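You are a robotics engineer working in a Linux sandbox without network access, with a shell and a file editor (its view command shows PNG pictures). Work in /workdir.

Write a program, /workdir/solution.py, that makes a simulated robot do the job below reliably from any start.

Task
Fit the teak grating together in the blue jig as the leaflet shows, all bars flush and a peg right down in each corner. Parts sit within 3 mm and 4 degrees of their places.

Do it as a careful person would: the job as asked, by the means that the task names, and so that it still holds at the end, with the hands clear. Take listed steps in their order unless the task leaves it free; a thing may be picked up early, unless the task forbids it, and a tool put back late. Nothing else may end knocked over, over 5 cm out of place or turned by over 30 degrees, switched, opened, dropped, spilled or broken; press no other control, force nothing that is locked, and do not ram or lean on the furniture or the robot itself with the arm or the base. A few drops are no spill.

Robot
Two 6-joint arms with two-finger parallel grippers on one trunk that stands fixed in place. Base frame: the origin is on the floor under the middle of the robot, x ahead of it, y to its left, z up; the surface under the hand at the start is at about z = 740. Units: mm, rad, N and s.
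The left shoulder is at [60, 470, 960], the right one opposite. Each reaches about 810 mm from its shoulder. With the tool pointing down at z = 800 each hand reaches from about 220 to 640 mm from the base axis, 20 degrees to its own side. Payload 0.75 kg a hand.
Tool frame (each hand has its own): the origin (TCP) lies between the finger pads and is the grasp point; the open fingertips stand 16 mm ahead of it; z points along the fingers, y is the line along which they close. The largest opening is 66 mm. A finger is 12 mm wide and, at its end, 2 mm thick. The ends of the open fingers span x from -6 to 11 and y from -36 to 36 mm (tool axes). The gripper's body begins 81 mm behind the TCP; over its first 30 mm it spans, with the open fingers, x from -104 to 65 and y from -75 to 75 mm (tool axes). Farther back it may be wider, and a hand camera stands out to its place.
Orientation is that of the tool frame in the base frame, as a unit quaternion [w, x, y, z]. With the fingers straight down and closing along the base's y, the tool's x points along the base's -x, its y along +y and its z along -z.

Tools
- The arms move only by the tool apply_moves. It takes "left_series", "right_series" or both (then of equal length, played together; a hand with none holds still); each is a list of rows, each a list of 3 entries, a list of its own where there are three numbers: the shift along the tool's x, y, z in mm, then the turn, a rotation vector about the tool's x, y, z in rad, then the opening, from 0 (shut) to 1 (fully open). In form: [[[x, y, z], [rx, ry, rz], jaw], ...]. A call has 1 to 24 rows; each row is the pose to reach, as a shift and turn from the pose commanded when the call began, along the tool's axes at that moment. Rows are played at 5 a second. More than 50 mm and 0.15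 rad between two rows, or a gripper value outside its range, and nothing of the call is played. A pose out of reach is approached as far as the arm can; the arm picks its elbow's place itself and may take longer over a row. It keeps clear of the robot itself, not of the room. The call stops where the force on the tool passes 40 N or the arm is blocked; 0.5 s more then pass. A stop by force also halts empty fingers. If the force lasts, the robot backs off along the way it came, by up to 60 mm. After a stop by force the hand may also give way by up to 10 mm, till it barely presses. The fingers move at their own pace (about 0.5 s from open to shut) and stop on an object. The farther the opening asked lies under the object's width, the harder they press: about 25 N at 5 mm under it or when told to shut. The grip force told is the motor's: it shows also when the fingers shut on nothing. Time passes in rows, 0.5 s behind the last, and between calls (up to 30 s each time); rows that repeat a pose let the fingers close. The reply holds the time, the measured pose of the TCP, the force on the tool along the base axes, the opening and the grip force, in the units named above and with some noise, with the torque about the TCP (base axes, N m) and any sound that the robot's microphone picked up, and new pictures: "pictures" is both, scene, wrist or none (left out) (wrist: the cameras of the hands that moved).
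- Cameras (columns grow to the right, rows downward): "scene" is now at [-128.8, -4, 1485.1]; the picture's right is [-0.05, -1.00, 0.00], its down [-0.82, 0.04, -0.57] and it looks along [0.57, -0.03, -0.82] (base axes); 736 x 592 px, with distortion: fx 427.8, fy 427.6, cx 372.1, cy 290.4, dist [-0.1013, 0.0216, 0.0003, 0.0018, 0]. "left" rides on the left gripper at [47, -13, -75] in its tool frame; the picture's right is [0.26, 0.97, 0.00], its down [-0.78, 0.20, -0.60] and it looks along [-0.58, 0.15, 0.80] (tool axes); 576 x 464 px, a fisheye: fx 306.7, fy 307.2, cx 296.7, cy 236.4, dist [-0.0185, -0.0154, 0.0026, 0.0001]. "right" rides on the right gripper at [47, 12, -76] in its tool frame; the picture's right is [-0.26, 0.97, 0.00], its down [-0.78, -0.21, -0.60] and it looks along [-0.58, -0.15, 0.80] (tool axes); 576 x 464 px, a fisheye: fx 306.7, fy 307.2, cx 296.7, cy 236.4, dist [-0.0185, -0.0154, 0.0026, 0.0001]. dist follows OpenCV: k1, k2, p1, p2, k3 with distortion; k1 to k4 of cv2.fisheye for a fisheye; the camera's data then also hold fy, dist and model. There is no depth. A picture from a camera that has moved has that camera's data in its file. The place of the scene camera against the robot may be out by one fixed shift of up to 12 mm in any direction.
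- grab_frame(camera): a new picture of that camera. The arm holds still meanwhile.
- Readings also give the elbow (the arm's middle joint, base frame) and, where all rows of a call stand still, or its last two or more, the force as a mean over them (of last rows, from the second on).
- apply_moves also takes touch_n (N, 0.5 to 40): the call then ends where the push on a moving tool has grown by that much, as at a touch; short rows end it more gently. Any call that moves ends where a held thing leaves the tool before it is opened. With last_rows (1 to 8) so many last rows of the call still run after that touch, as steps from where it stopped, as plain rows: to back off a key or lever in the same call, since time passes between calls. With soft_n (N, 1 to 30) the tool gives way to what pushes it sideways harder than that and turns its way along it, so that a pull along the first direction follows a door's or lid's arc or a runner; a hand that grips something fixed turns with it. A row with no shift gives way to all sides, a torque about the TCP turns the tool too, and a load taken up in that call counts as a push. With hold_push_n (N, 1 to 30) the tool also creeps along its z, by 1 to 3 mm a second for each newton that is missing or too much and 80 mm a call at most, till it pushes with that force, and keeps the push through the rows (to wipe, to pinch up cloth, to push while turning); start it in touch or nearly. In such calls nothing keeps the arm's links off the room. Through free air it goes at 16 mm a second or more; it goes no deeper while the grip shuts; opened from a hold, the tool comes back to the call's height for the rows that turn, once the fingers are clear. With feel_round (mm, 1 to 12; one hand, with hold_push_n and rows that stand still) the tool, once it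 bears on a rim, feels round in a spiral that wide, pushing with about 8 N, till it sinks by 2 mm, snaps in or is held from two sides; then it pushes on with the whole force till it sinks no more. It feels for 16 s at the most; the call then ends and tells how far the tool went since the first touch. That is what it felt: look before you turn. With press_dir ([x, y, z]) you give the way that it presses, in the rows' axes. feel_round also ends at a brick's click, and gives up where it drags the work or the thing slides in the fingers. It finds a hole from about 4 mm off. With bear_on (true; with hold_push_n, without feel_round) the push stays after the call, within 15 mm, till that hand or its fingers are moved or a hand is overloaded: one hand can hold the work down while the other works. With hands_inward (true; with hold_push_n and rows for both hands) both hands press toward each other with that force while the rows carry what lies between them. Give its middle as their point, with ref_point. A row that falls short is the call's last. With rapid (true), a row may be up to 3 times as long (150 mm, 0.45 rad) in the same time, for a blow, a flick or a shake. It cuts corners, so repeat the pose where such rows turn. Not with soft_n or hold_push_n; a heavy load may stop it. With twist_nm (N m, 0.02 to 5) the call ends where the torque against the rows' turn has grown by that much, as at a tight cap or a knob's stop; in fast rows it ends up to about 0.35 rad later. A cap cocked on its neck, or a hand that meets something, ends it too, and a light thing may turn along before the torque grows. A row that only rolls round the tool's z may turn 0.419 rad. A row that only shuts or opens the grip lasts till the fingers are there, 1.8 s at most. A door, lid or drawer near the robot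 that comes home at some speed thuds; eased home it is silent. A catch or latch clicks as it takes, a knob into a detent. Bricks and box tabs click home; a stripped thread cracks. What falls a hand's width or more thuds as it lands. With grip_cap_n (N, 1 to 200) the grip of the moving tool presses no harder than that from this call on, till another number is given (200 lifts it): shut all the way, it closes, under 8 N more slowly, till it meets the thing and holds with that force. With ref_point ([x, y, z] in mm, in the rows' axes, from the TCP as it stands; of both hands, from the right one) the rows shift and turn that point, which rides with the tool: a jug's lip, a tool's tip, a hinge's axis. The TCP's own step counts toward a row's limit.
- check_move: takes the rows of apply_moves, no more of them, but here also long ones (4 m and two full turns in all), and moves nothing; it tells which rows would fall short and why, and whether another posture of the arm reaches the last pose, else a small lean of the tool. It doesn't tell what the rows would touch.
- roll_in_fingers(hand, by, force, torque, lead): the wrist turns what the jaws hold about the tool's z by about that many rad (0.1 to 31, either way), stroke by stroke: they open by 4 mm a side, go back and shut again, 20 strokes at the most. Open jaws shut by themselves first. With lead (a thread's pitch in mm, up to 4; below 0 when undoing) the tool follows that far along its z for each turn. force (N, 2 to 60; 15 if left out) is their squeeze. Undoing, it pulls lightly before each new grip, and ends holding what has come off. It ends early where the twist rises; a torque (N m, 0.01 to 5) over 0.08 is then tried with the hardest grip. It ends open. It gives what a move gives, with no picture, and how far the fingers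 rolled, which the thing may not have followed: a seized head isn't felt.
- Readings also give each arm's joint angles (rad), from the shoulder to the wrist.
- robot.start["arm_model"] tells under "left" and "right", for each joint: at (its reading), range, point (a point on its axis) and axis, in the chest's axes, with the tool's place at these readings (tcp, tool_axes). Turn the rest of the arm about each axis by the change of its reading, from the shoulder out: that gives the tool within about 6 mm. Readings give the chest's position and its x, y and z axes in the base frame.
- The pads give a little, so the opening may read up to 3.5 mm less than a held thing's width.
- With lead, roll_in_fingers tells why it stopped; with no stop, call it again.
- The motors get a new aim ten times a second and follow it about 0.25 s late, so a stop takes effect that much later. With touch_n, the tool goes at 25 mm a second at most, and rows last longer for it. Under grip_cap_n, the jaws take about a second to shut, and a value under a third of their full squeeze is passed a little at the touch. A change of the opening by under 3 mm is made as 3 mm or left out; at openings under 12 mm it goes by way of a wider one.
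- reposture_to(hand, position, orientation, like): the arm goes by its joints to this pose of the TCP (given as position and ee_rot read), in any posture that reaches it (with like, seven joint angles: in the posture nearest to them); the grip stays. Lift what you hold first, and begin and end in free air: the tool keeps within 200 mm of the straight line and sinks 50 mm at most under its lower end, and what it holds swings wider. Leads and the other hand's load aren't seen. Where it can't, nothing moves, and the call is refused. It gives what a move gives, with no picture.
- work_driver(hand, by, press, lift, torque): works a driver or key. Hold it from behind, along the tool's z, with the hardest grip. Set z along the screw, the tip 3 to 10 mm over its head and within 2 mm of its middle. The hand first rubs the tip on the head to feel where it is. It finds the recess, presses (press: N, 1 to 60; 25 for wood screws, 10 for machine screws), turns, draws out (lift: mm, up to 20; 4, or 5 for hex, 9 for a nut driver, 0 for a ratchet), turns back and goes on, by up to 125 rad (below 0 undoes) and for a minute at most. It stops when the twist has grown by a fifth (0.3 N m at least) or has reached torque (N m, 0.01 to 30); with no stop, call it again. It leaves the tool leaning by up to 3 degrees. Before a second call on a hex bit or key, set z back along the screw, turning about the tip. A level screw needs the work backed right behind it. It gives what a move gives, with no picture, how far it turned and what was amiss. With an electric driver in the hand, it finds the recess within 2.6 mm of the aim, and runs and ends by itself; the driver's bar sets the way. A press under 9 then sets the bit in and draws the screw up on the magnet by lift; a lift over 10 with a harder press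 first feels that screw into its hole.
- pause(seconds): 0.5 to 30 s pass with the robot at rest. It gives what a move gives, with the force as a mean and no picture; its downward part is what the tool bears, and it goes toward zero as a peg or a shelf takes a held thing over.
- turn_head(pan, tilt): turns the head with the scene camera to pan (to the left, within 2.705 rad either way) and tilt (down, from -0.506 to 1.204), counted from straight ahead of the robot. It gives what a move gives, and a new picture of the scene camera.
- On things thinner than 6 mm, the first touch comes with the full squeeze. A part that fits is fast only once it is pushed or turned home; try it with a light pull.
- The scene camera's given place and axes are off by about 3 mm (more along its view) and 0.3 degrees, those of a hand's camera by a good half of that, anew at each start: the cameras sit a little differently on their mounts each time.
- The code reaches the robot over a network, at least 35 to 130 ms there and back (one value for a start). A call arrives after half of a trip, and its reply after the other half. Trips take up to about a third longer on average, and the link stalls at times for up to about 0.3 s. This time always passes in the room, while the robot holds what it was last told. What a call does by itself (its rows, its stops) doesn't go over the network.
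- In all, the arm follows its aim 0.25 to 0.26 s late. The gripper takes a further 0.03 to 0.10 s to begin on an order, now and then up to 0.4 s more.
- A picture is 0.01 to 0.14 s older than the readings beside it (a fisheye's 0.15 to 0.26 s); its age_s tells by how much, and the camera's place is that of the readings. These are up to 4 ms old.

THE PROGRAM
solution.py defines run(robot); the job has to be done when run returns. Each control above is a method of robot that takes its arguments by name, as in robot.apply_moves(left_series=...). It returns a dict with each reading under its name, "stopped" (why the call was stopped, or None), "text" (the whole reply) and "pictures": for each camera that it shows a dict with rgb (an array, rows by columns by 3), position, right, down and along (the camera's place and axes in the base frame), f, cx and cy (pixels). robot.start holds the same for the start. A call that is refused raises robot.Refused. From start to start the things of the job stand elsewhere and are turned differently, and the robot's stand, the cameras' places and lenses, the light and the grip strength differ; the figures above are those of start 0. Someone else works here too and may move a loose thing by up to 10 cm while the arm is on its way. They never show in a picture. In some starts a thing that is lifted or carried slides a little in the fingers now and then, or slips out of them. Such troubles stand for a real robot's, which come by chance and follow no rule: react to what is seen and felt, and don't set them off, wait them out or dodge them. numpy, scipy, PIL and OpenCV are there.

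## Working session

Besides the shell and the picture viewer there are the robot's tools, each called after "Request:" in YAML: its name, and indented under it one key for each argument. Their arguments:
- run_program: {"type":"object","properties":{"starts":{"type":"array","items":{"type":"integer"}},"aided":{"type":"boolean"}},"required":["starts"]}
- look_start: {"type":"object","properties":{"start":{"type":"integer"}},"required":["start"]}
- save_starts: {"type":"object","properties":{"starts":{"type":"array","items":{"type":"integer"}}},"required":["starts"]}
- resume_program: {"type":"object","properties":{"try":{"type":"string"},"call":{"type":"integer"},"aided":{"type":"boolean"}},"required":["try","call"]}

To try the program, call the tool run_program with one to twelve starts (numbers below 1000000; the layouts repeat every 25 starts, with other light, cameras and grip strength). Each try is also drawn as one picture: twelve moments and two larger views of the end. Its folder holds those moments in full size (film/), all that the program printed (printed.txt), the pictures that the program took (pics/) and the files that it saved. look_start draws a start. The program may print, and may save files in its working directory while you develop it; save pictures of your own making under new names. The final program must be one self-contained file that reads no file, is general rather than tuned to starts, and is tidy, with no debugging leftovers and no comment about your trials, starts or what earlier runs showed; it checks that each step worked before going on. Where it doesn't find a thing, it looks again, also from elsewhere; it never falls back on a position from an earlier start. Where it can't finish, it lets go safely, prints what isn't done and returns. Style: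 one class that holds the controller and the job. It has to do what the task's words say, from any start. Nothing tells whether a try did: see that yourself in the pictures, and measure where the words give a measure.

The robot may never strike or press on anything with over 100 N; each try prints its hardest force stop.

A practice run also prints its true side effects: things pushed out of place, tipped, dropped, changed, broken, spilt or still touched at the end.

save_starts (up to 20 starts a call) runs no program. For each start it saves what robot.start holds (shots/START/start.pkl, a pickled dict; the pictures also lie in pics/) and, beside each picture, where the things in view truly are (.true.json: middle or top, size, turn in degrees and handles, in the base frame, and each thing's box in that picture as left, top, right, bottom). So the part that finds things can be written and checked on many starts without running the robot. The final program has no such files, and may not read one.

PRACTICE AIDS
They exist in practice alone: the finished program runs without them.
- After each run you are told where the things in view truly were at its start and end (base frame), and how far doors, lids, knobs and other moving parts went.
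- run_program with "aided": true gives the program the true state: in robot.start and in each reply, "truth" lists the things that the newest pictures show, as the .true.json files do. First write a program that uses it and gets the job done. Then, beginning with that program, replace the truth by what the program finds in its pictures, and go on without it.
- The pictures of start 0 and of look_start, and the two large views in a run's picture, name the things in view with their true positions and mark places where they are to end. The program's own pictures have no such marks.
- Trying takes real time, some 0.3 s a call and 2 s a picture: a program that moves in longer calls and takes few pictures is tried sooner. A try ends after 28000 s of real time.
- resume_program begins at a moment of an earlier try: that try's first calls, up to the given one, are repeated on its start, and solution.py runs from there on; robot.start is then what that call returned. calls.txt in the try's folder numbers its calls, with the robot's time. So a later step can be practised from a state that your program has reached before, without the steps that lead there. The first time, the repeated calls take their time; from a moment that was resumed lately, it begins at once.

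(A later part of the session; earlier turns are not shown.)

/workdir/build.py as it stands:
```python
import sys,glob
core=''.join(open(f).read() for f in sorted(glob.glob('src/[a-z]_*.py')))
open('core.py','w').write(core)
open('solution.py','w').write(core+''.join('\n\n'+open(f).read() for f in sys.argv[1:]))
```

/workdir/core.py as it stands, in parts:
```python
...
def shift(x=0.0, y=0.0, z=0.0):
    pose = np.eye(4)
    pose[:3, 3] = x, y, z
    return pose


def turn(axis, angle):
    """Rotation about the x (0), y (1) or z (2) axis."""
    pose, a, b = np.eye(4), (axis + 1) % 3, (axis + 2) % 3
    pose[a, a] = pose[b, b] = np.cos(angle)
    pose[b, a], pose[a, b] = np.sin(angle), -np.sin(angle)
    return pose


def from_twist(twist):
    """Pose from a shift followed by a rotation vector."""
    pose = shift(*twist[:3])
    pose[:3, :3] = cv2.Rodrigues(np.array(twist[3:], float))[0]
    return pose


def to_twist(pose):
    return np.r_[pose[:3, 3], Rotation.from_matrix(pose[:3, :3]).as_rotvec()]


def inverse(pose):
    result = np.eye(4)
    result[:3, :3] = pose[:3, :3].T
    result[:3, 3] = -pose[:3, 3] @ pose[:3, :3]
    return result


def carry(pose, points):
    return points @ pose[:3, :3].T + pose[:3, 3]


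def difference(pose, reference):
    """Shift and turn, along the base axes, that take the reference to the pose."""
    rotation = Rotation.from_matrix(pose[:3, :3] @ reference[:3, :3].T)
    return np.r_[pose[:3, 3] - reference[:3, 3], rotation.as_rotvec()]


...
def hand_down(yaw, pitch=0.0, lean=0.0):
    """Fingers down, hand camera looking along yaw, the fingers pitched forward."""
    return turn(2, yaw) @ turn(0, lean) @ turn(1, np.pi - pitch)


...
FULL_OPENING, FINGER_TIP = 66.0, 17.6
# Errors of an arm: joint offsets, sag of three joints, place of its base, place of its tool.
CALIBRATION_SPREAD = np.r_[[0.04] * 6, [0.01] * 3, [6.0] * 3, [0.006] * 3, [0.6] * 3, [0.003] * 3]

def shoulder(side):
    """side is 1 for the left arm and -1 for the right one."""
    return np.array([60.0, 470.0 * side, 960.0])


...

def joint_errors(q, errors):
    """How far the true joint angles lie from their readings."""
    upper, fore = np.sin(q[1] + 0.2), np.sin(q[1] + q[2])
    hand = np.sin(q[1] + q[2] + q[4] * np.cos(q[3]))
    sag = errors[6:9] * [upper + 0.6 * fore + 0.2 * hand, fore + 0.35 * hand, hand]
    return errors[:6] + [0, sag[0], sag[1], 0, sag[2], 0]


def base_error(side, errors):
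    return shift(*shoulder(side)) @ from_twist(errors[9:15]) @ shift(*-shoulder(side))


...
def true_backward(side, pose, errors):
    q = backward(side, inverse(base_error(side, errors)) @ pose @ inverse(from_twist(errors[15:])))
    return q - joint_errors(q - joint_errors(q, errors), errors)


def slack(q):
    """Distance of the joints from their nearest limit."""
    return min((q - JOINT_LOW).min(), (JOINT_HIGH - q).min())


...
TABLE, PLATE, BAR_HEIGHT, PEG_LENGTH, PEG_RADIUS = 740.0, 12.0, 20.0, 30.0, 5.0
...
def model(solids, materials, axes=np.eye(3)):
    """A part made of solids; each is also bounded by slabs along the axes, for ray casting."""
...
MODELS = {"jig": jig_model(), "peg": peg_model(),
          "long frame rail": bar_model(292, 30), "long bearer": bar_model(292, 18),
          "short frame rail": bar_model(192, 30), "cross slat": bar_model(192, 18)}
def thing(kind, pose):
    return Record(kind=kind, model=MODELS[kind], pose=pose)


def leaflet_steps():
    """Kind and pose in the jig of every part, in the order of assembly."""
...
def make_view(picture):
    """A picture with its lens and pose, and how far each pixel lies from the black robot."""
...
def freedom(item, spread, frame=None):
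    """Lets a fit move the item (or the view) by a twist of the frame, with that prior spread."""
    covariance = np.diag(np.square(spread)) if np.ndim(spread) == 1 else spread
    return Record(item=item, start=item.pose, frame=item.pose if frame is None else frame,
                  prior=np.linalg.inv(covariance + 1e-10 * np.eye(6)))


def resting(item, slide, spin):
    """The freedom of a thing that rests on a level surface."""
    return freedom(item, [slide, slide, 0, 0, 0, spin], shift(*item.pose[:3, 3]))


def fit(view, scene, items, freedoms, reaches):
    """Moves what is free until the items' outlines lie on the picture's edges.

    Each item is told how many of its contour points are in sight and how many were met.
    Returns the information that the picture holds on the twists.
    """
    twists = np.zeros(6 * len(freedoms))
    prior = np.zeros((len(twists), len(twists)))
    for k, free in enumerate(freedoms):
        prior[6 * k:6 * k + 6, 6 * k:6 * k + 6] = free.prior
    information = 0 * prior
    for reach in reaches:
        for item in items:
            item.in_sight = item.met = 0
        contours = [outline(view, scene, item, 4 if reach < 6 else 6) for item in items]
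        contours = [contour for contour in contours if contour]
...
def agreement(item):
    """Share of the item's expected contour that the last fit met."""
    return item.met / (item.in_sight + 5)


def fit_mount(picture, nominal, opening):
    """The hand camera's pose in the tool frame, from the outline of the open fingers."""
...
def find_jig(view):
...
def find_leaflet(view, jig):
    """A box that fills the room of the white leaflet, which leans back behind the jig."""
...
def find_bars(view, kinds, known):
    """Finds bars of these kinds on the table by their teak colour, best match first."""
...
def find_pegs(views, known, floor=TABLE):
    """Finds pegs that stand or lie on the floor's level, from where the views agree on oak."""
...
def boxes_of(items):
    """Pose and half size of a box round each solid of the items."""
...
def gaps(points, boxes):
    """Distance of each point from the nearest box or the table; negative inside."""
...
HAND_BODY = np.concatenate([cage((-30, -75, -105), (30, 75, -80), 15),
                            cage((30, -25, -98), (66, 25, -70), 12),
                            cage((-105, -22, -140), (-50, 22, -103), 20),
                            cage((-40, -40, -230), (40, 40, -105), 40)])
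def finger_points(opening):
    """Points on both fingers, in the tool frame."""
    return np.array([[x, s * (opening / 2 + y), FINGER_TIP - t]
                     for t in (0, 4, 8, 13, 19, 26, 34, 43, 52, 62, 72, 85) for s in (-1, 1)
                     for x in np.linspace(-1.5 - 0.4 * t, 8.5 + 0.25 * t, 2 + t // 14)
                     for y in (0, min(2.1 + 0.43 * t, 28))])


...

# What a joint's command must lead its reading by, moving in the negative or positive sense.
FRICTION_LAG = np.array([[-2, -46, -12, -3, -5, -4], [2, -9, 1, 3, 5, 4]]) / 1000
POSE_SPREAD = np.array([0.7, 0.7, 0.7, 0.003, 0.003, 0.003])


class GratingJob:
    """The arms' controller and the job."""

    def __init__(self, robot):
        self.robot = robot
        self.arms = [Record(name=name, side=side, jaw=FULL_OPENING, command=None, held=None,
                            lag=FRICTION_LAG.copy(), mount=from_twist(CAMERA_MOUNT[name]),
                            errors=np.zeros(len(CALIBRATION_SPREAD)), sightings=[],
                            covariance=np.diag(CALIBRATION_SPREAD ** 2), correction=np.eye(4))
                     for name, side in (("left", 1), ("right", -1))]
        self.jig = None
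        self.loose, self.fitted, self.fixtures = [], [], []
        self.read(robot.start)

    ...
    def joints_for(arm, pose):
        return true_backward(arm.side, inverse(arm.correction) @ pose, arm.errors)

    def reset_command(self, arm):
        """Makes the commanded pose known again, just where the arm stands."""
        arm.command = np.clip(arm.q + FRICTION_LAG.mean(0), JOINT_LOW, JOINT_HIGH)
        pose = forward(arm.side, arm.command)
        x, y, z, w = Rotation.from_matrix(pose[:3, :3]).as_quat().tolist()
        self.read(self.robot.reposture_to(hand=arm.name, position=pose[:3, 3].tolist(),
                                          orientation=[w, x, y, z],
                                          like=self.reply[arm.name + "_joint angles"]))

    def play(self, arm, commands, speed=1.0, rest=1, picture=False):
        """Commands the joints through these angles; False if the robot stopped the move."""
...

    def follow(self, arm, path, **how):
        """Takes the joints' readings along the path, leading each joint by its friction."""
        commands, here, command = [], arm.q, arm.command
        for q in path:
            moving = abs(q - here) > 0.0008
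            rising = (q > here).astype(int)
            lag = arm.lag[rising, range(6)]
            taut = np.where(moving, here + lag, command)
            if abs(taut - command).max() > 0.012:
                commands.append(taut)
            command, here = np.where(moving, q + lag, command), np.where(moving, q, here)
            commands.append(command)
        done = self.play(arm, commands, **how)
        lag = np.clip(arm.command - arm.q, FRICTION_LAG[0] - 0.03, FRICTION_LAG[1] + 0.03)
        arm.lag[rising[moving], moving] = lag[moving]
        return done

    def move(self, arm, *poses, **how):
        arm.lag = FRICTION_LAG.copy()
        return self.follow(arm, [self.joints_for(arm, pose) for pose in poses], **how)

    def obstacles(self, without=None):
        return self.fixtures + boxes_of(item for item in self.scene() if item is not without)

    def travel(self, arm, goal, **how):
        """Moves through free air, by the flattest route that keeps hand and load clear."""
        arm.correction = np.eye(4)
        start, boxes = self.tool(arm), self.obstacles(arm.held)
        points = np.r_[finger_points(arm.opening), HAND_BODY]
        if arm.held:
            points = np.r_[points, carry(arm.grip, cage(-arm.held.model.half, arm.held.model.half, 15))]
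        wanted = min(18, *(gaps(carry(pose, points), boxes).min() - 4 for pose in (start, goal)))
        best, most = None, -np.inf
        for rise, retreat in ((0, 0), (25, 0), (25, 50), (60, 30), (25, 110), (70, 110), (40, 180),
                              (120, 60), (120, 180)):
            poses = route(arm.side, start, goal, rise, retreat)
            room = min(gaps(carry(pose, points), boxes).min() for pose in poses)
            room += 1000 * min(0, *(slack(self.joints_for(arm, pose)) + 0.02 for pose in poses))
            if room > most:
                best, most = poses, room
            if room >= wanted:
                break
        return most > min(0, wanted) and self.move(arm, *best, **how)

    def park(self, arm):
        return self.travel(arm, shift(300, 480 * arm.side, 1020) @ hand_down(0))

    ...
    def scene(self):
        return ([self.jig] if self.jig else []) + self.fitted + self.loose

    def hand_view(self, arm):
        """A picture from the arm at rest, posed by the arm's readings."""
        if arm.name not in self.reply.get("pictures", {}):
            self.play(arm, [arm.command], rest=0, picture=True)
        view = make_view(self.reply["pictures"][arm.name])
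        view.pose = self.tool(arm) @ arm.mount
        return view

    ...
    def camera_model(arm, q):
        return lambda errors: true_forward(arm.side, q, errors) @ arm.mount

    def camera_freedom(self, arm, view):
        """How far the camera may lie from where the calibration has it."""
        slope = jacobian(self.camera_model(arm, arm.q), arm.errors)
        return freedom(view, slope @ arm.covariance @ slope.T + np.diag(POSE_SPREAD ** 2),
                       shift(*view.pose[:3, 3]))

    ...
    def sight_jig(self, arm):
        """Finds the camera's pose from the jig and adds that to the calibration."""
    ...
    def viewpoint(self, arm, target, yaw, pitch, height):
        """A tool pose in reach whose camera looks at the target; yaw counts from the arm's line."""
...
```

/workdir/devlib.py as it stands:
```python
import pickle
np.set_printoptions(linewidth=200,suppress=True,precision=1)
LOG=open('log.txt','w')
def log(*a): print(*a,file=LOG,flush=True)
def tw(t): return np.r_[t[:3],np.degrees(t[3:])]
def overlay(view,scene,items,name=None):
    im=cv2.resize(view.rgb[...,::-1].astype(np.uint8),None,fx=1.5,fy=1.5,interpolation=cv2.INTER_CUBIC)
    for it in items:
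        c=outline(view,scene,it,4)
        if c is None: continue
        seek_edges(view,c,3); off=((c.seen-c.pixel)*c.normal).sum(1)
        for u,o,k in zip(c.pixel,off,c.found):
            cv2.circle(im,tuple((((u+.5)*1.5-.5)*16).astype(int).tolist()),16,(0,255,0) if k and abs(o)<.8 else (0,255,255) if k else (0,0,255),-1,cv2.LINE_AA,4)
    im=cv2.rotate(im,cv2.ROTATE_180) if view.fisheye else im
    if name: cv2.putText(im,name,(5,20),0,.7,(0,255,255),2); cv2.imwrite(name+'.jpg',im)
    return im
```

```bash
cd /workdir
cat > src/d_zgrips.py <<'E'
# ---------------------------------------------------------------------------- grips

TIP = shift(3.5, 0, FINGER_TIP)


def grip(hand, width, play, cost, leans=(0.0,)):
    """hand: the fingertips' pose in the part. play: the open fingers' room on either side."""
    return Record(pose=hand @ inverse(TIP), width=width, opening=width + 2 * play, cost=cost, leans=leans)


def grips_for(kind):
    """The ways to hold a part; pitching the hand gains reach."""
    length, width, height = MODELS[kind].half
    if kind == "peg":
        return [grip(shift(2.5 * np.sin(pitch), 0, height - 7.5) @ hand_down(0, pitch), 2 * width, 7,
                     3 * abs(pitch - 0.2)) for pitch in (0.2, 0.35, 0.5, 0.65, 0.77, 0.87)]
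    grips = [grip(shift(4 * np.sin(pitch) - offset, 0, 0.5) @ hand_down(0, pitch), 2 * width, 6,
                  cost + 2 * pitch, (0.0, 0.18, -0.18, 0.34, -0.34, 0.45, -0.45, 0.55, -0.55))
             for offset, cost in ([(100, 0.3), (50, 0), (0, 0.5)] if length > 100 else [(50, 0), (0, 1.5)])
             for pitch in (0.05, 0.25, 0.45, 0.62, 0.75)]
    if length > 100:
        grips += [grip(shift(offset, 3 * np.sin(pitch), 2 + 5 * np.sin(pitch)) @ hand_down(np.pi / 2, pitch),
                       31.2, 4.5, 2 + abs(offset) / 100 + 2 * pitch)
                  for offset in (-100, -50, 0, 50, 100) for pitch in (0.2, 0.45, 0.65, 0.8)]
    return grips


def leaning(hold, lean):
    """The tool's pose in a bar that it takes with the hand leant over sideways.

    The lower finger reaches well down the bar's side; the jaws then roll the bar into line.
    """
    pivot = shift(0, np.sign(lean) * -hold.width / 2, 0)
    return shift(z=-min(12 * abs(lean), 4.5)) @ pivot @ turn(0, lean) @ inverse(pivot) @ hold.pose


def likenesses(kind):
    """The turns that leave a part looking the same."""
    if kind != "peg":
        return [np.eye(4), turn(2, np.pi)]
    return [turn(0, flip) @ turn(2, spin) for flip in (0, np.pi) for spin in np.arange(24) * np.pi / 12]


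def ends(kind):
    """The points of a part that decide whether it goes into its place."""
    length, _, height = MODELS[kind].half
    if kind == "peg":
        return np.array([[0, 0, -height]])
    return np.array([[15 - length, 0, 0], [length - 15, 0, 0]])


E
cat > src/f_job.py <<'E'
    def survey(self):
        """Finds the jig and the bars from above, calibrates both arms and finds the pegs."""
        for arm in self.arms:
            arm.mount, _ = fit_mount(self.reply["pictures"][arm.name] if False else self.robot.start["pictures"][arm.name], arm.mount, arm.opening)
            self.reset_command(arm)
            self.park(arm)
        view = make_view(self.robot.grab_frame(camera="scene")["pictures"]["scene"])
        self.jig = find_jig(view)
        self.fixtures = [find_leaflet(view, self.jig)]
        self.loose = find_bars(view, [kind for kind, _ in leaflet_steps() if kind != "peg"], [self.jig])
        views = []
        for arm in self.arms:
            for ahead, aside, yaw, pitch, height in SURVEY:
                target = self.jig.pose[:3, 3] + [ahead, aside * arm.side, 0]
                self.travel(arm, self.viewpoint(arm, target, yaw * arm.side, pitch, height), picture=True)
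                views.append(self.sight_jig(arm))
            self.park(arm)
        self.loose += find_pegs([view for view in views if view], self.scene())[:4]

    def measure_load(self, arm, view, reaches):
        """Finds how the part lies between the jaws, whose faces it must be flat against."""
        part, tool = arm.held, self.tool(arm)
        part.pose = tool @ arm.nominal
        free = freedom(part, arm.grip_spread, tool @ TIP)
        free.twist = to_twist(inverse(TIP) @ arm.grip @ inverse(arm.nominal) @ TIP)
        part.pose = tool @ arm.grip
        fit(view, self.scene(), [part], [free], reaches)
        arm.grip = inverse(tool) @ part.pose

    def look(self, arm, reaches=COARSE, freedoms=()):
        """Updates the hand's pose, its load and the loose parts near it from one picture."""
        view = self.hand_view(arm)
        if arm.held:
            self.measure_load(arm, view, reaches)
        near = [item for item in self.scene() if item is not arm.held and
                np.linalg.norm(item.pose[:3, 3] - view.pose[:3, 3])
                < 200 + np.linalg.norm(item.model.slabs[0, 0])]
        slides = [resting(item, 6, 0.05) for item in near
                  if any(item is part for part in self.loose) and all(item is not f.item for f in freedoms)]
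        fit(view, self.scene(), near, [self.camera_freedom(arm, view), *freedoms, *slides], reaches)
        for free in slides:
            if agreement(free.item) < 0.5:
                free.item.pose = free.start
        arm.correction = view.pose @ inverse(self.camera_model(arm, arm.q)(arm.errors))
        if arm.held:
            arm.held.pose = self.tool(arm) @ arm.grip
        return view

    # ------------------------------------------------------------------------ planning

    def strain(self, arm, pose, opening, boxes):
        """A cost for putting the tool there; infinite if it is out of reach or would collide."""
        if pose[2, 2] > -0.5:
            return np.inf
        q, above = (true_backward(arm.side, shift(z=z) @ pose, arm.errors) for z in (0, 40))
        room = min(slack(q), slack(above))
        if room < 0.02:
            return np.inf
        fingers = gaps(carry(pose, finger_points(opening)), boxes).min()
        body = gaps(carry(pose, HAND_BODY), boxes).min()
        if fingers < 0.8 or body < 6:
            return np.inf
        shortfalls = 1 - np.array([room / 0.12, q[4] / 0.55, fingers / 4, body / 15])
        return np.maximum(shortfalls, 0) @ [4, 10, 2.5, 3] + 0.3 * abs(q[5])

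    def best_approach(self, arm, part, pose, hold, leans=(0.0,)):
        """Cost, tool pose in the part and like pose of the part for the easiest use of a grip."""
        boxes = self.obstacles(part) + boxes_of([thing(part.kind, pose)])
        best = np.inf, None, None
        for lean in leans:
            if 16 * abs(lean) >= best[0] or abs(lean) * hold.width > 11:
                break
            tool = leaning(hold, lean)
            for like in likenesses(part.kind):
                if abs((pose @ like)[2, 1]) < 0.2:
                    cost = 16 * abs(lean) + self.strain(arm, pose @ like @ tool, hold.opening, boxes)
                    if cost < best[0]:
                        best = cost, like @ tool, pose @ like
        return best

    def resting_places(self, kind):
        """Where a part can be set down for another grip or the other hand."""
        if kind == "peg":
            spots = [shift(x, 168, PLATE + PEG_LENGTH / 2) for x in (0, 50, -50)]
        elif kind.startswith("long"):
            spots = [shift(0, y, PLATE + 8 + BAR_HEIGHT / 2) for y in (50, 0)]
        else:
            spots = [shift(x, 81, PLATE + 1.5 * BAR_HEIGHT) for x in (0, 40, -40)]
        return [self.jig.pose @ spot for spot in spots]

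    def plan(self, part, place):
        """The cheapest way to bring the part to its place, directly or by a resting place."""
        holds = [(arm, hold) for arm in self.arms for hold in grips_for(part.kind)]
        takes = [self.best_approach(arm, part, part.pose, hold, hold.leans) for arm, hold in holds]
        taking = np.array([hold.cost + take[0] for (_, hold), take in zip(holds, takes)])

        def costs(pose):
            return np.array([self.best_approach(arm, part, pose, hold)[0] for arm, hold in holds])
        putting = costs(place)
        options = [(taking + putting, place)]
        if options[0][0].min() > 8:
            for spot in self.resting_places(part.kind):
                there = costs(spot)
                onward = (there + putting + [hold.cost for _, hold in holds]).min()
                options.append((taking + there + onward + 4, spot))
        total, goal = min(options, key=lambda option: option[0].min())
        best = total.argmin()
        return Record(cost=total[best], arm=holds[best][0], hold=holds[best][1], tool=takes[best][1],
                      like=inverse(part.pose) @ takes[best][2] if takes[best][1] is not None else None,
                      goal=goal, final=goal is place, part=part)

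    # ------------------------------------------------------------------------ handling

    def set_jaw(self, arm, opening, **how):
        arm.jaw = opening
        self.play(arm, [arm.command], **how)

    def glide(self, arm, goal, **how):
        """Moves along a straight line."""
        start = self.tool(arm)
        twist = to_twist(inverse(start) @ goal)
        steps = int(np.linalg.norm(twist[:3]) / 14) + 1
        return self.follow(arm, [self.joints_for(arm, start @ from_twist(twist * (k + 1) / steps))
                                 for k in range(steps)], **how)

    def miss(self, arm, goal, points):
        """How far the points (tool frame) would miss sideways if the shoulder now lowered them."""
        wanted, q = carry(goal, points), arm.q.copy()
        lever = np.linalg.norm((wanted.mean(0) - shoulder(arm.side))[:2])
        for _ in range(3):
            error = carry(self.tool(arm, q), points) - wanted
            q[1] += error[:, 2].mean() / lever
        return np.linalg.norm(error * [1, 1, 0.3], axis=1).max()

    def aim(self, arm, goal, points, height, tolerance, tries=8):
        """Sets the arm so that the shoulder alone will lower the tool by height to the goal."""
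        target = self.joints_for(arm, goal)
        lever = np.linalg.norm((goal[:3, 3] - shoulder(arm.side))[:2])
        target[1] -= height / lever
        for _ in range(tries):
            above = (carry(self.tool(arm), points) - carry(goal, points))[:, 2].mean()
            level = 0.4 * height < above < height + 3
            if level and self.miss(arm, goal, points) < tolerance:
                return True
            self.follow(arm, [np.where([0, level, 0, 0, 0, 0], arm.q, target)])
        return False

    def lower(self, arm, goal, press=0.0, **how):
        """Lowers the tool to the goal's height by the shoulder, and press further."""
        lever = np.linalg.norm((goal[:3, 3] - shoulder(arm.side))[:2])
        above = self.tool(arm)[2, 3] - goal[2, 3]
        command = arm.q + resting_lag(arm.q)
        command[1] = arm.q[1] + friction_lag(arm.q)[1, 1] + (above + press) / lever
        return self.play(arm, np.linspace(arm.command, command, 3)[1:], **how)

    def take(self, plan):
        """Picks the part up; False if it is not where it was thought to be or is not held."""
        arm, part, hold = plan.arm, plan.part, plan.hold
        arm.jaw = FULL_OPENING
        if not self.travel(arm, shift(z=50) @ part.pose @ plan.tool, picture=True):
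            return False
        self.look(arm)
        if agreement(part) < 0.5:
            return False
        arm.jaw = hold.opening
        self.glide(arm, shift(z=18) @ part.pose @ plan.tool, picture=True)
        self.look(arm, FINE)
        if agreement(part) < 0.5:
            return False
        goal, tips = part.pose @ plan.tool, TIP[None, :3, 3]
        self.aim(arm, shift(z=9) @ goal, tips, 7, 1.5, 4)
        self.glide(arm, shift(z=1) @ goal)
        for _ in range(3):
            error = difference(self.tool(arm) @ TIP, goal @ TIP)
            if np.linalg.norm(error[:2]) < 2 and error[2] < 1.2:
                break
            self.follow(arm, [np.where([0, error[2] < 1.2, 0, 0, 0, 0], arm.q, self.joints_for(arm, goal))])
        part.pose = part.pose @ plan.like
        self.set_jaw(arm, 0)
        if abs(arm.opening - hold.width) > 5:
            return False
        arm.held, arm.nominal = part, inverse(hold.pose)
        found = to_twist(inverse(TIP) @ inverse(self.tool(arm)) @ part.pose @ hold.pose @ TIP)
        arm.grip = arm.nominal = TIP @ from_twist(found * [1, 0, 1, 0, 1, 0]) @ inverse(TIP) @ arm.nominal
        arm.grip_spread = [2, 0.4, 2, 0.008, 0.03, 0.008]
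        self.glide(arm, shift(z=40) @ self.tool(arm), picture=True)
        self.look(arm)
        return agreement(part) > 0.5

    def put(self, plan):
        """Steers the held part into its place and lets go; False if it would not go in."""
        arm, part = plan.arm, plan.part
        plan.hold = Record(**{**vars(plan.hold), "pose": inverse(arm.grip)})
        _, _, place = self.best_approach(arm, part, plan.goal, plan.hold)
        if place is None:
            place = min((plan.goal @ like for like in likenesses(part.kind)),
                        key=lambda pose: -slack(self.joints_for(arm, pose @ inverse(arm.grip))))
        depth = ENGAGEMENT[part.kind] if plan.final else 0

        def goal(height):
            return shift(z=height) @ place @ inverse(arm.grip)

        def points():
            return carry(arm.grip, ends(part.kind))
        self.travel(arm, goal(depth + 25), picture=True)
        self.look(arm)
        for _ in range(4):
            self.aim(arm, goal(depth + 8), points(), 5, 1.5, 3)
            for _ in range(3):
                self.aim(arm, goal(depth), points(), 4.5, 0.8)
                self.look(arm, FINE)
                if self.miss(arm, goal(depth), points()) < 1.0:
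                    break
            self.lower(arm, goal(depth), 6)
            self.note("engaged", plan, place)
            self.glide(arm, goal(-6), picture=True)
            self.look(arm, MEDIUM)
            self.note("down", plan, place)
            proud = (carry(part.pose, ends(part.kind)) - carry(place, ends(part.kind)))[:, 2].max()
            if proud < max(depth - 3, 2):
                break
            self.glide(arm, goal(depth + 14), picture=True)
            self.look(arm, MEDIUM)
        self.follow(arm, [arm.q])
        self.set_jaw(arm, plan.hold.opening)
        arm.held, part.pose = None, place
        self.glide(arm, shift(z=20) @ self.tool(arm))
        arm.jaw = FULL_OPENING
        self.glide(arm, shift(z=30) @ self.tool(arm), picture=True)
        self.look(arm, MEDIUM, [freedom(part, [2, 2, 4, 0.02, 0.03, 0.02])])
        self.note("left", plan, place)
        return place

    def note(self, *args):
        pass

    def install(self, kind, place):
        for _ in range(5):
            plans = [self.plan(part, place) for part in self.loose if part.kind == kind]
            plan = min(plans, key=lambda option: option.cost)
            if not np.isfinite(plan.cost):
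                return False
            self.park(self.arms[plan.arm is self.arms[0]])
            if not self.take(plan):
                return False
            pose = self.put(plan)
            if plan.final:
                plan.part.pose = pose
                self.loose = [part for part in self.loose if part is not plan.part]
                self.fitted.append(plan.part)
                return True
        return False

    def run(self):
        self.survey()
        for kind, place in leaflet_steps():
            if not self.install(kind, self.jig.pose @ place):
                print("Not done:", kind)
                break
        for arm in self.arms:
            self.park(arm)


def run(robot):
    GratingJob(robot).run()
E
python - <<'E'
p='/workdir/src/e_arm.py'; s=open(p).read()
old=s[s.index("# What a joint's command must lead"):s.index("class GratingJob")]
new='''POSE_SPREAD = np.array([0.7, 0.7, 0.7, 0.003, 0.003, 0.003])
COARSE, MEDIUM, FINE = (24, 16, 10, 6, 4, 3), (12, 8, 5, 3, 3), (6, 4, 3)
# How far above its place a part first meets what guides it.
ENGAGEMENT = {"long frame rail": 8, "long bearer": 8, "short frame rail": 10, "cross slat": 10, "peg": 20}
# Views of the jig and the pegs: aim ahead of and aside from the jig, yaw, pitch, height.
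SURVEY = ((-40, 0, 0, 0.05, 150), (-110, 150, 0.8, -0.25, 150), (0, 60, 0.7, 0.3, 85),
          (-40, 0, -0.8, 0.3, 85), (-160, 50, -0.7, -0.3, 140))


'''
s=s.replace(old,new)
s=s.replace("lag=FRICTION_LAG.copy(), ","lag=np.zeros((2, 6)), ")
s=s.replace("arm.q + FRICTION_LAG.mean(0)","arm.q + resting_lag(arm.q)")
old=s[s.index("    def follow("):s.index("    def obstacles(")]
new='''    def follow(self, arm, path, **how):
        """Takes the joints' readings along the path, leading each joint by its friction."""
        commands, here = [], arm.q
        for q in path:
            moving, rising = abs(q - here) > 0.001, (q > here).astype(int)
            lag = np.where(moving, (friction_lag(q) + arm.lag)[rising, range(6)], resting_lag(q))
            if not commands and abs(here + lag - arm.command).max() > 0.015:
                commands.append(here + lag)
            commands.append(np.where(moving, q, here) + lag)
            here = np.where(moving, q, here)
        done = self.play(arm, commands, **how)
        short = np.clip(here - arm.q, -0.008, 0.008)
        arm.lag[rising[moving], moving] += 0.5 * short[moving]
        return done

    def move(self, arm, *poses, **how):
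        arm.lag[:] = 0
        return self.follow(arm, [self.joints_for(arm, pose) for pose in poses], **how)

'''
s=s.replace(old,new)
s=s.replace("        return most > min(0, wanted) and self.move(arm, *best, **how)","        return most > min(0, wanted) and self.move(arm, *best, rest=2, **how)")
s=s.replace("        return self.travel(arm, shift(300, 480 * arm.side, 1020) @ hand_down(0))","        pose = shift(300, 480 * arm.side, 1020) @ hand_down(0)\n        return np.linalg.norm(self.tool(arm)[:3, 3] - pose[:3, 3]) < 50 or self.travel(arm, pose)")
s=s.replace("self.play(arm, [arm.command], rest=0, picture=True)","self.play(arm, [arm.command], rest=0, picture=True)")
open(p,'w').write(s)
p='/workdir/src/a_geom.py'; s=open(p).read()
old=s[s.index("def joint_errors("):s.index("def base_error(")]
new='''def gravity_loads(q):
    """The load of the arm's weight on shoulder, elbow and wrist, each about 1 at its most."""
    upper, fore = np.sin(q[1] + 0.2), np.sin(q[1] + q[2])
    hand = np.sin(q[1] + q[2] + q[4] * np.cos(q[3]))
    return np.array([0.55 * upper + 0.35 * fore + 0.1 * hand, 0.75 * fore + 0.25 * hand, hand])


def joint_errors(q, errors):
    """How far the true joint angles lie from their readings."""
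    sag = errors[6:9] * gravity_loads(q)
    return errors[:6] + [0, sag[0], sag[1], 0, sag[2], 0]


def friction_lag(q):
    """Command less reading of each joint while it moves in the negative and positive sense."""
    upper, elbow, _ = gravity_loads(q)
    return np.array([[-2, -4 - 50 * upper, -4 - 6 * elbow, -4, -6, -4],
                     [2, 2 - 11 * upper, 1, 4, 4, 4]]) / 1000


def resting_lag(q):
    """The command less reading that leaves the joints where they are."""
    return friction_lag(q).mean(0)


'''
s=s.replace(old,new).replace("[0.04] * 6, [0.01] * 3, [6.0] * 3","[0.04] * 6, [0.015] * 3, [7.0] * 3")
open(p,'w').write(s)
p='/workdir/src/c_vision.py'; s=open(p).read()
s=s.replace("                  prior=np.linalg.inv(covariance + 1e-10 * np.eye(6)))","                  prior=np.linalg.inv(covariance + 1e-10 * np.eye(6)), twist=np.zeros(6))")
s=s.replace("    twists = np.zeros(6 * len(freedoms))\n","    twists = np.concatenate([free.twist for free in freedoms])\n")
open(p,'w').write(s)
E
cat > devrun.py <<'E'
MOVES=[]
class Dev(GratingJob):
    n=0; calls=0
    def read(s,reply):
        s.calls+=1; super().read(reply)
        if reply['stopped']: log('   !!STOP',reply['stopped'],reply['time_s'])
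        extra=[l for l in reply['text'].split('\n') if l and not l.startswith(('left_','right_','chest','head','time','left joints','right joints'))]
        if extra and s.calls>1: log('   text',extra)
    def follow(s,arm,path,**k):
        q0=arm.q; r=super().follow(arm,path,**k); MOVES.append((arm.name,q0,path[-2] if len(path)>1 else q0,path[-1],arm.command,arm.q,len(path),s.phase,arm.held is not None)); return r
    phase=''
    def look(s,arm,*a,**k):
        c0=s.tool(arm); g0=arm.held and arm.grip; v=super().look(arm,*a,**k); s.n+=1; name=f'l{s.n:03d}'
        overlay(v,s.scene(),[i for i in s.scene() if np.linalg.norm(i.pose[:3,3]-v.pose[:3,3])<380],name)
        p=s.cur.part if s.cur else None
        log('   ',name,f"t{s.reply['time_s']:.0f}",'cam',tw(difference(s.tool(arm),c0)),f'jig {s.jig.met}/{s.jig.in_sight}',p and f'part {p.met}/{p.in_sight}',tw(to_twist(inverse(TIP)@arm.grip@inverse(g0)@TIP)) if arm.held else '',s.truth(p) if p else '')
        return v
    cur=None
    def truth(s,p):
        T=[t for t in s.reply.get('truth',[]) if p.kind in t['name']]
        if not T: return ''
        t=min(T,key=lambda t:np.linalg.norm(t['centre']-p.pose[:3,3])); return f"T{t['centre']} {t['yaw']} {t['tilt']}"
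    def aim(s,arm,goal,points,height,tol,*a):
        s.phase='aim'; s.ms=[]; r=super().aim(arm,goal,points,height,tol,*a); s.phase=''
        log('    aim',tol,r,np.array(s.ms),'h',round((carry(s.tool(arm),points)-carry(goal,points))[:,2].mean(),1)); return r
    ms=[]
    def miss(s,*a):
        m=super().miss(*a); s.ms.append(m); return m
    def take(s,plan):
        s.cur=plan; h=plan.hold.pose@TIP; q=s.joints_for(plan.arm,plan.part.pose@plan.tool)
        log('TAKE',plan.part.kind,plan.part.pose[:3,3],plan.arm.name,'final' if plan.final else 'STAGE','cost',round(plan.cost,1),'at',h[:3,3],'pitch',round(np.arccos(-h[2,2]),2),'w',plan.hold.width,'lean',round((plan.part.pose@plan.tool)[2,1],2),'call',s.calls)
        r=super().take(plan); log('  took',r,'opening',plan.arm.opening); return r
    def note(s,tag,plan,place):
        a=plan.arm; pose=s.tool(a)@a.grip if a.held else plan.part.pose; e=ends(plan.part.kind)
        log('  ',tag,(carry(pose,e)-carry(place,e)).ravel(),'F',s.reply[a.name+'_force'],'lag',(a.command-a.q)*1000)
def run(robot):
    J=Dev(robot)
    try: J.run()
    finally: pickle.dump(MOVES,open('moves.pkl','wb'))
E
python build.py devlib.py devrun.py && cat > t11.py <<'E'
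from core import *
import pickle,time,sys
from lay import layout
np.set_printoptions(linewidth=200,suppress=True,precision=1)
for s in map(int,sys.argv[1:]):
    D=pickle.load(open(f'runs/009_start{s}/data.pkl','rb')); v=make_view(D['scene'])
    J=GratingJob(Record(start=D['start'])); J.jig=thing('jig',D['jig']); J.fixtures=[find_leaflet(v,J.jig)]
    for a,b in zip(J.arms,D['arms']): a.errors=b.errors.copy(); a.errors[6:9]*=[1.8,1.35,1]
    try: J.loose=[thing(k,p) for k,p in pickle.load(open(f'/tmp/loose{s}.pkl','rb'))]
    except OSError:
        J.loose=find_bars(v,[k for k,_ in leaflet_steps()[:10]],[J.jig]); V=[]
        for d in D['views']: w=make_view(d['P']); w.pose=d['pose']; V.append(w)
        J.loose+=find_pegs(V,J.scene())[:4]; pickle.dump([(t.kind,t.pose) for t in J.loose],open(f'/tmp/loose{s}.pkl','wb'))
    t=time.time(); out=[]
    for kind,place in leaflet_steps():
        place=J.jig.pose@place; o=''
        for k in range(3):
            plan=min([J.plan(p,place) for p in J.loose if p.kind==kind],key=lambda p:p.cost)
            if not np.isfinite(plan.cost): o+='FAIL'; break
            h=plan.hold.pose@TIP; lean=(plan.part.pose@plan.tool)[2,1]
            o+=f"{plan.arm.name[0].upper()}{'t' if plan.hold.width==31.2 else ''}{abs(h[0,3]):.0f}/{np.arccos(-h[2,2]):.2f}"+(f"l{abs(lean):.2f}" if abs(lean)>.05 else '')+f"({plan.cost:.0f})"
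            plan.part.pose=plan.goal
            if plan.final: break
            o+='>'
        plan.part.pose=place; J.loose=[p for p in J.loose if p is not plan.part]; J.fitted.append(plan.part); out.append(o)
    print(s,J.jig.pose[:2,3].round(),f'{time.time()-t:.0f}s',' '.join(out[:4]),'|',' '.join(out[4:10]),'|',' '.join(out[10:]),flush=True)
E
(python t11.py 0 1 2 3 4 5 > /tmp/a.txt 2>&1 & python t11.py 6 7 8 9 10 11 > /tmp/b.txt 2>&1; wait); cat /tmp/a.txt /tmp/b.txt
```

```text
0 [516. -58.] 30s L100/0.05(9)>R47/0.75(4) L49/0.25(1) Lt100/0.45(7) L48/0.45(2) | R50/0.05(6)>L50/0.05(2) R50/0.05(2) R50/0.05(8)>L49/0.25(3) R49/0.25(1) R50/0.05(1) R49/0.25l0.33(9) | FAIL R0/0.20(2) R0/0.20(6)>L0/0.20(2) R0/0.20(2)
1 [ 479. -105.] 22s L100/0.05(6)>R50/0.05(1) L49/0.25(1) L47/0.75(4) L48/0.45(2) | R49/0.25(3) R50/0.05l0.33(8) R50/0.05(2) R50/0.05(1) R50/0.05(1) R49/0.25(3) | FAIL R0/0.20(2) L0/0.20(2) FAIL
2 [575.  -5.] 37s Lt100/0.80(9) L49/0.25(1) Lt100/0.45(7) L99/0.25(4) | R49/0.25(7)>L50/0.05(2) R50/0.05(2) R50/0.05(7)>L49/0.25(3) R50/0.05(7)>L48/0.45(2) R48/0.45(2) R50/0.05l0.52(17) | FAIL FAIL R0/0.20(6)>L0/0.20(2) R0/0.20(2)
3 [520. -56.] 38s L100/0.05(9)>R47/0.75(4) L100/0.05(3) Lt100/0.45(8) L48/0.45(2) | R50/0.05(6)>L50/0.05(2) R50/0.05l0.33(8) R50/0.05(7)>L49/0.25(3) R49/0.25(1) R50/0.05(1) R50/0.05(2) | FAIL R0/0.20(2) L0/0.20(2) L0/0.20(6)>R0/0.20(2)
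4 [571. -18.] 27s Lt100/0.80(10) L100/0.05(2) Lt100/0.45(8) L99/0.25(3) | R49/0.25(7)>L50/0.05(2) R50/0.05(2) R50/0.05(7)>L49/0.25(3) R50/0.05(8)>L48/0.45(3) R48/0.45(2) R50/0.05l0.52(17) | FAIL FAIL L0/0.20(2) R0/0.20(2)
5 [520.  42.] 24s Lt100/0.45(7) L50/0.05(0) L49/0.25(1) L50/0.05(0) | R50/0.05(6)>L50/0.05(2) R50/0.05l0.18(5) R50/0.05(6)>L50/0.05(2) R50/0.05(5)>L50/0.05(1) R48/0.45(3) R49/0.25(3) | L0/0.20(2) FAIL L0/0.20(2) L0/0.20(6)>R0/0.20(2)
6 [468.  90.] 22s L50/0.05(1) L0/0.05(1) L50/0.05(1) L50/0.05(1) | R50/0.05(7)>L50/0.05(2) R50/0.05l0.18(5) L50/0.05(2) R50/0.05(5)>L50/0.05(1) R48/0.45(5) R49/0.25(3) | L0/0.20(2) FAIL L0/0.20(2) L0/0.20(2)
7 [574.  -7.] 34s Lt100/0.80(11) L49/0.25(1) Lt100/0.65(8) L48/0.62(4) | R49/0.25(7)>L50/0.05(2) R50/0.05(2) R50/0.05(7)>L49/0.25(3) R50/0.05(8)>L48/0.45(3) R48/0.45(2) R50/0.05l0.43(11) | FAIL FAIL L0/0.20(2) FAIL
8 [580.  89.] 32s Lt100/0.45(7) L50/0.05(0) L99/0.25(4) L50/0.05(0) | R48/0.45(7)>L50/0.05(2) R49/0.25(5) R48/0.45(7)>L50/0.05(2) R48/0.45(6)>L50/0.05(1) L48/0.45l0.18(8) FAIL | FAIL FAIL L0/0.20(2) L0/0.20(6)>R0/0.20(2)
9 [528.  42.] 23s Lt100/0.45(7) L50/0.05(0) L100/0.05(2) L50/0.05(1) | R50/0.05(6)>L50/0.05(2) R50/0.05(2) R50/0.05(6)>L50/0.05(2) R50/0.05(5)>L50/0.05(1) R48/0.45(4) R49/0.25l0.33(11) | L0/0.20(2) FAIL L0/0.20(2) L0/0.20(6)>R0/0.20(2)
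10 [ 470. -104.] 24s L100/0.05(6)>R50/0.05(1) L49/0.25(1) L47/0.75(4) L47/0.75l0.18(6) | R49/0.25(3) R50/0.05(2) R50/0.05(2) R49/0.25(1) R50/0.05(1) R49/0.25(3) | FAIL R0/0.20(2) R0/0.20(2) FAIL
11 [519. -60.] 25s Lt100/0.80(10) L100/0.05(2) L47/0.75(5) Lt100/0.20(7) | R50/0.05(6)>L50/0.05(2) R50/0.05(2) R50/0.05(8)>L49/0.25(3) R49/0.25(1) R50/0.05(1) R50/0.05l0.43(11) | FAIL R0/0.20(2) L0/0.20(2) R0/0.20(2)
```

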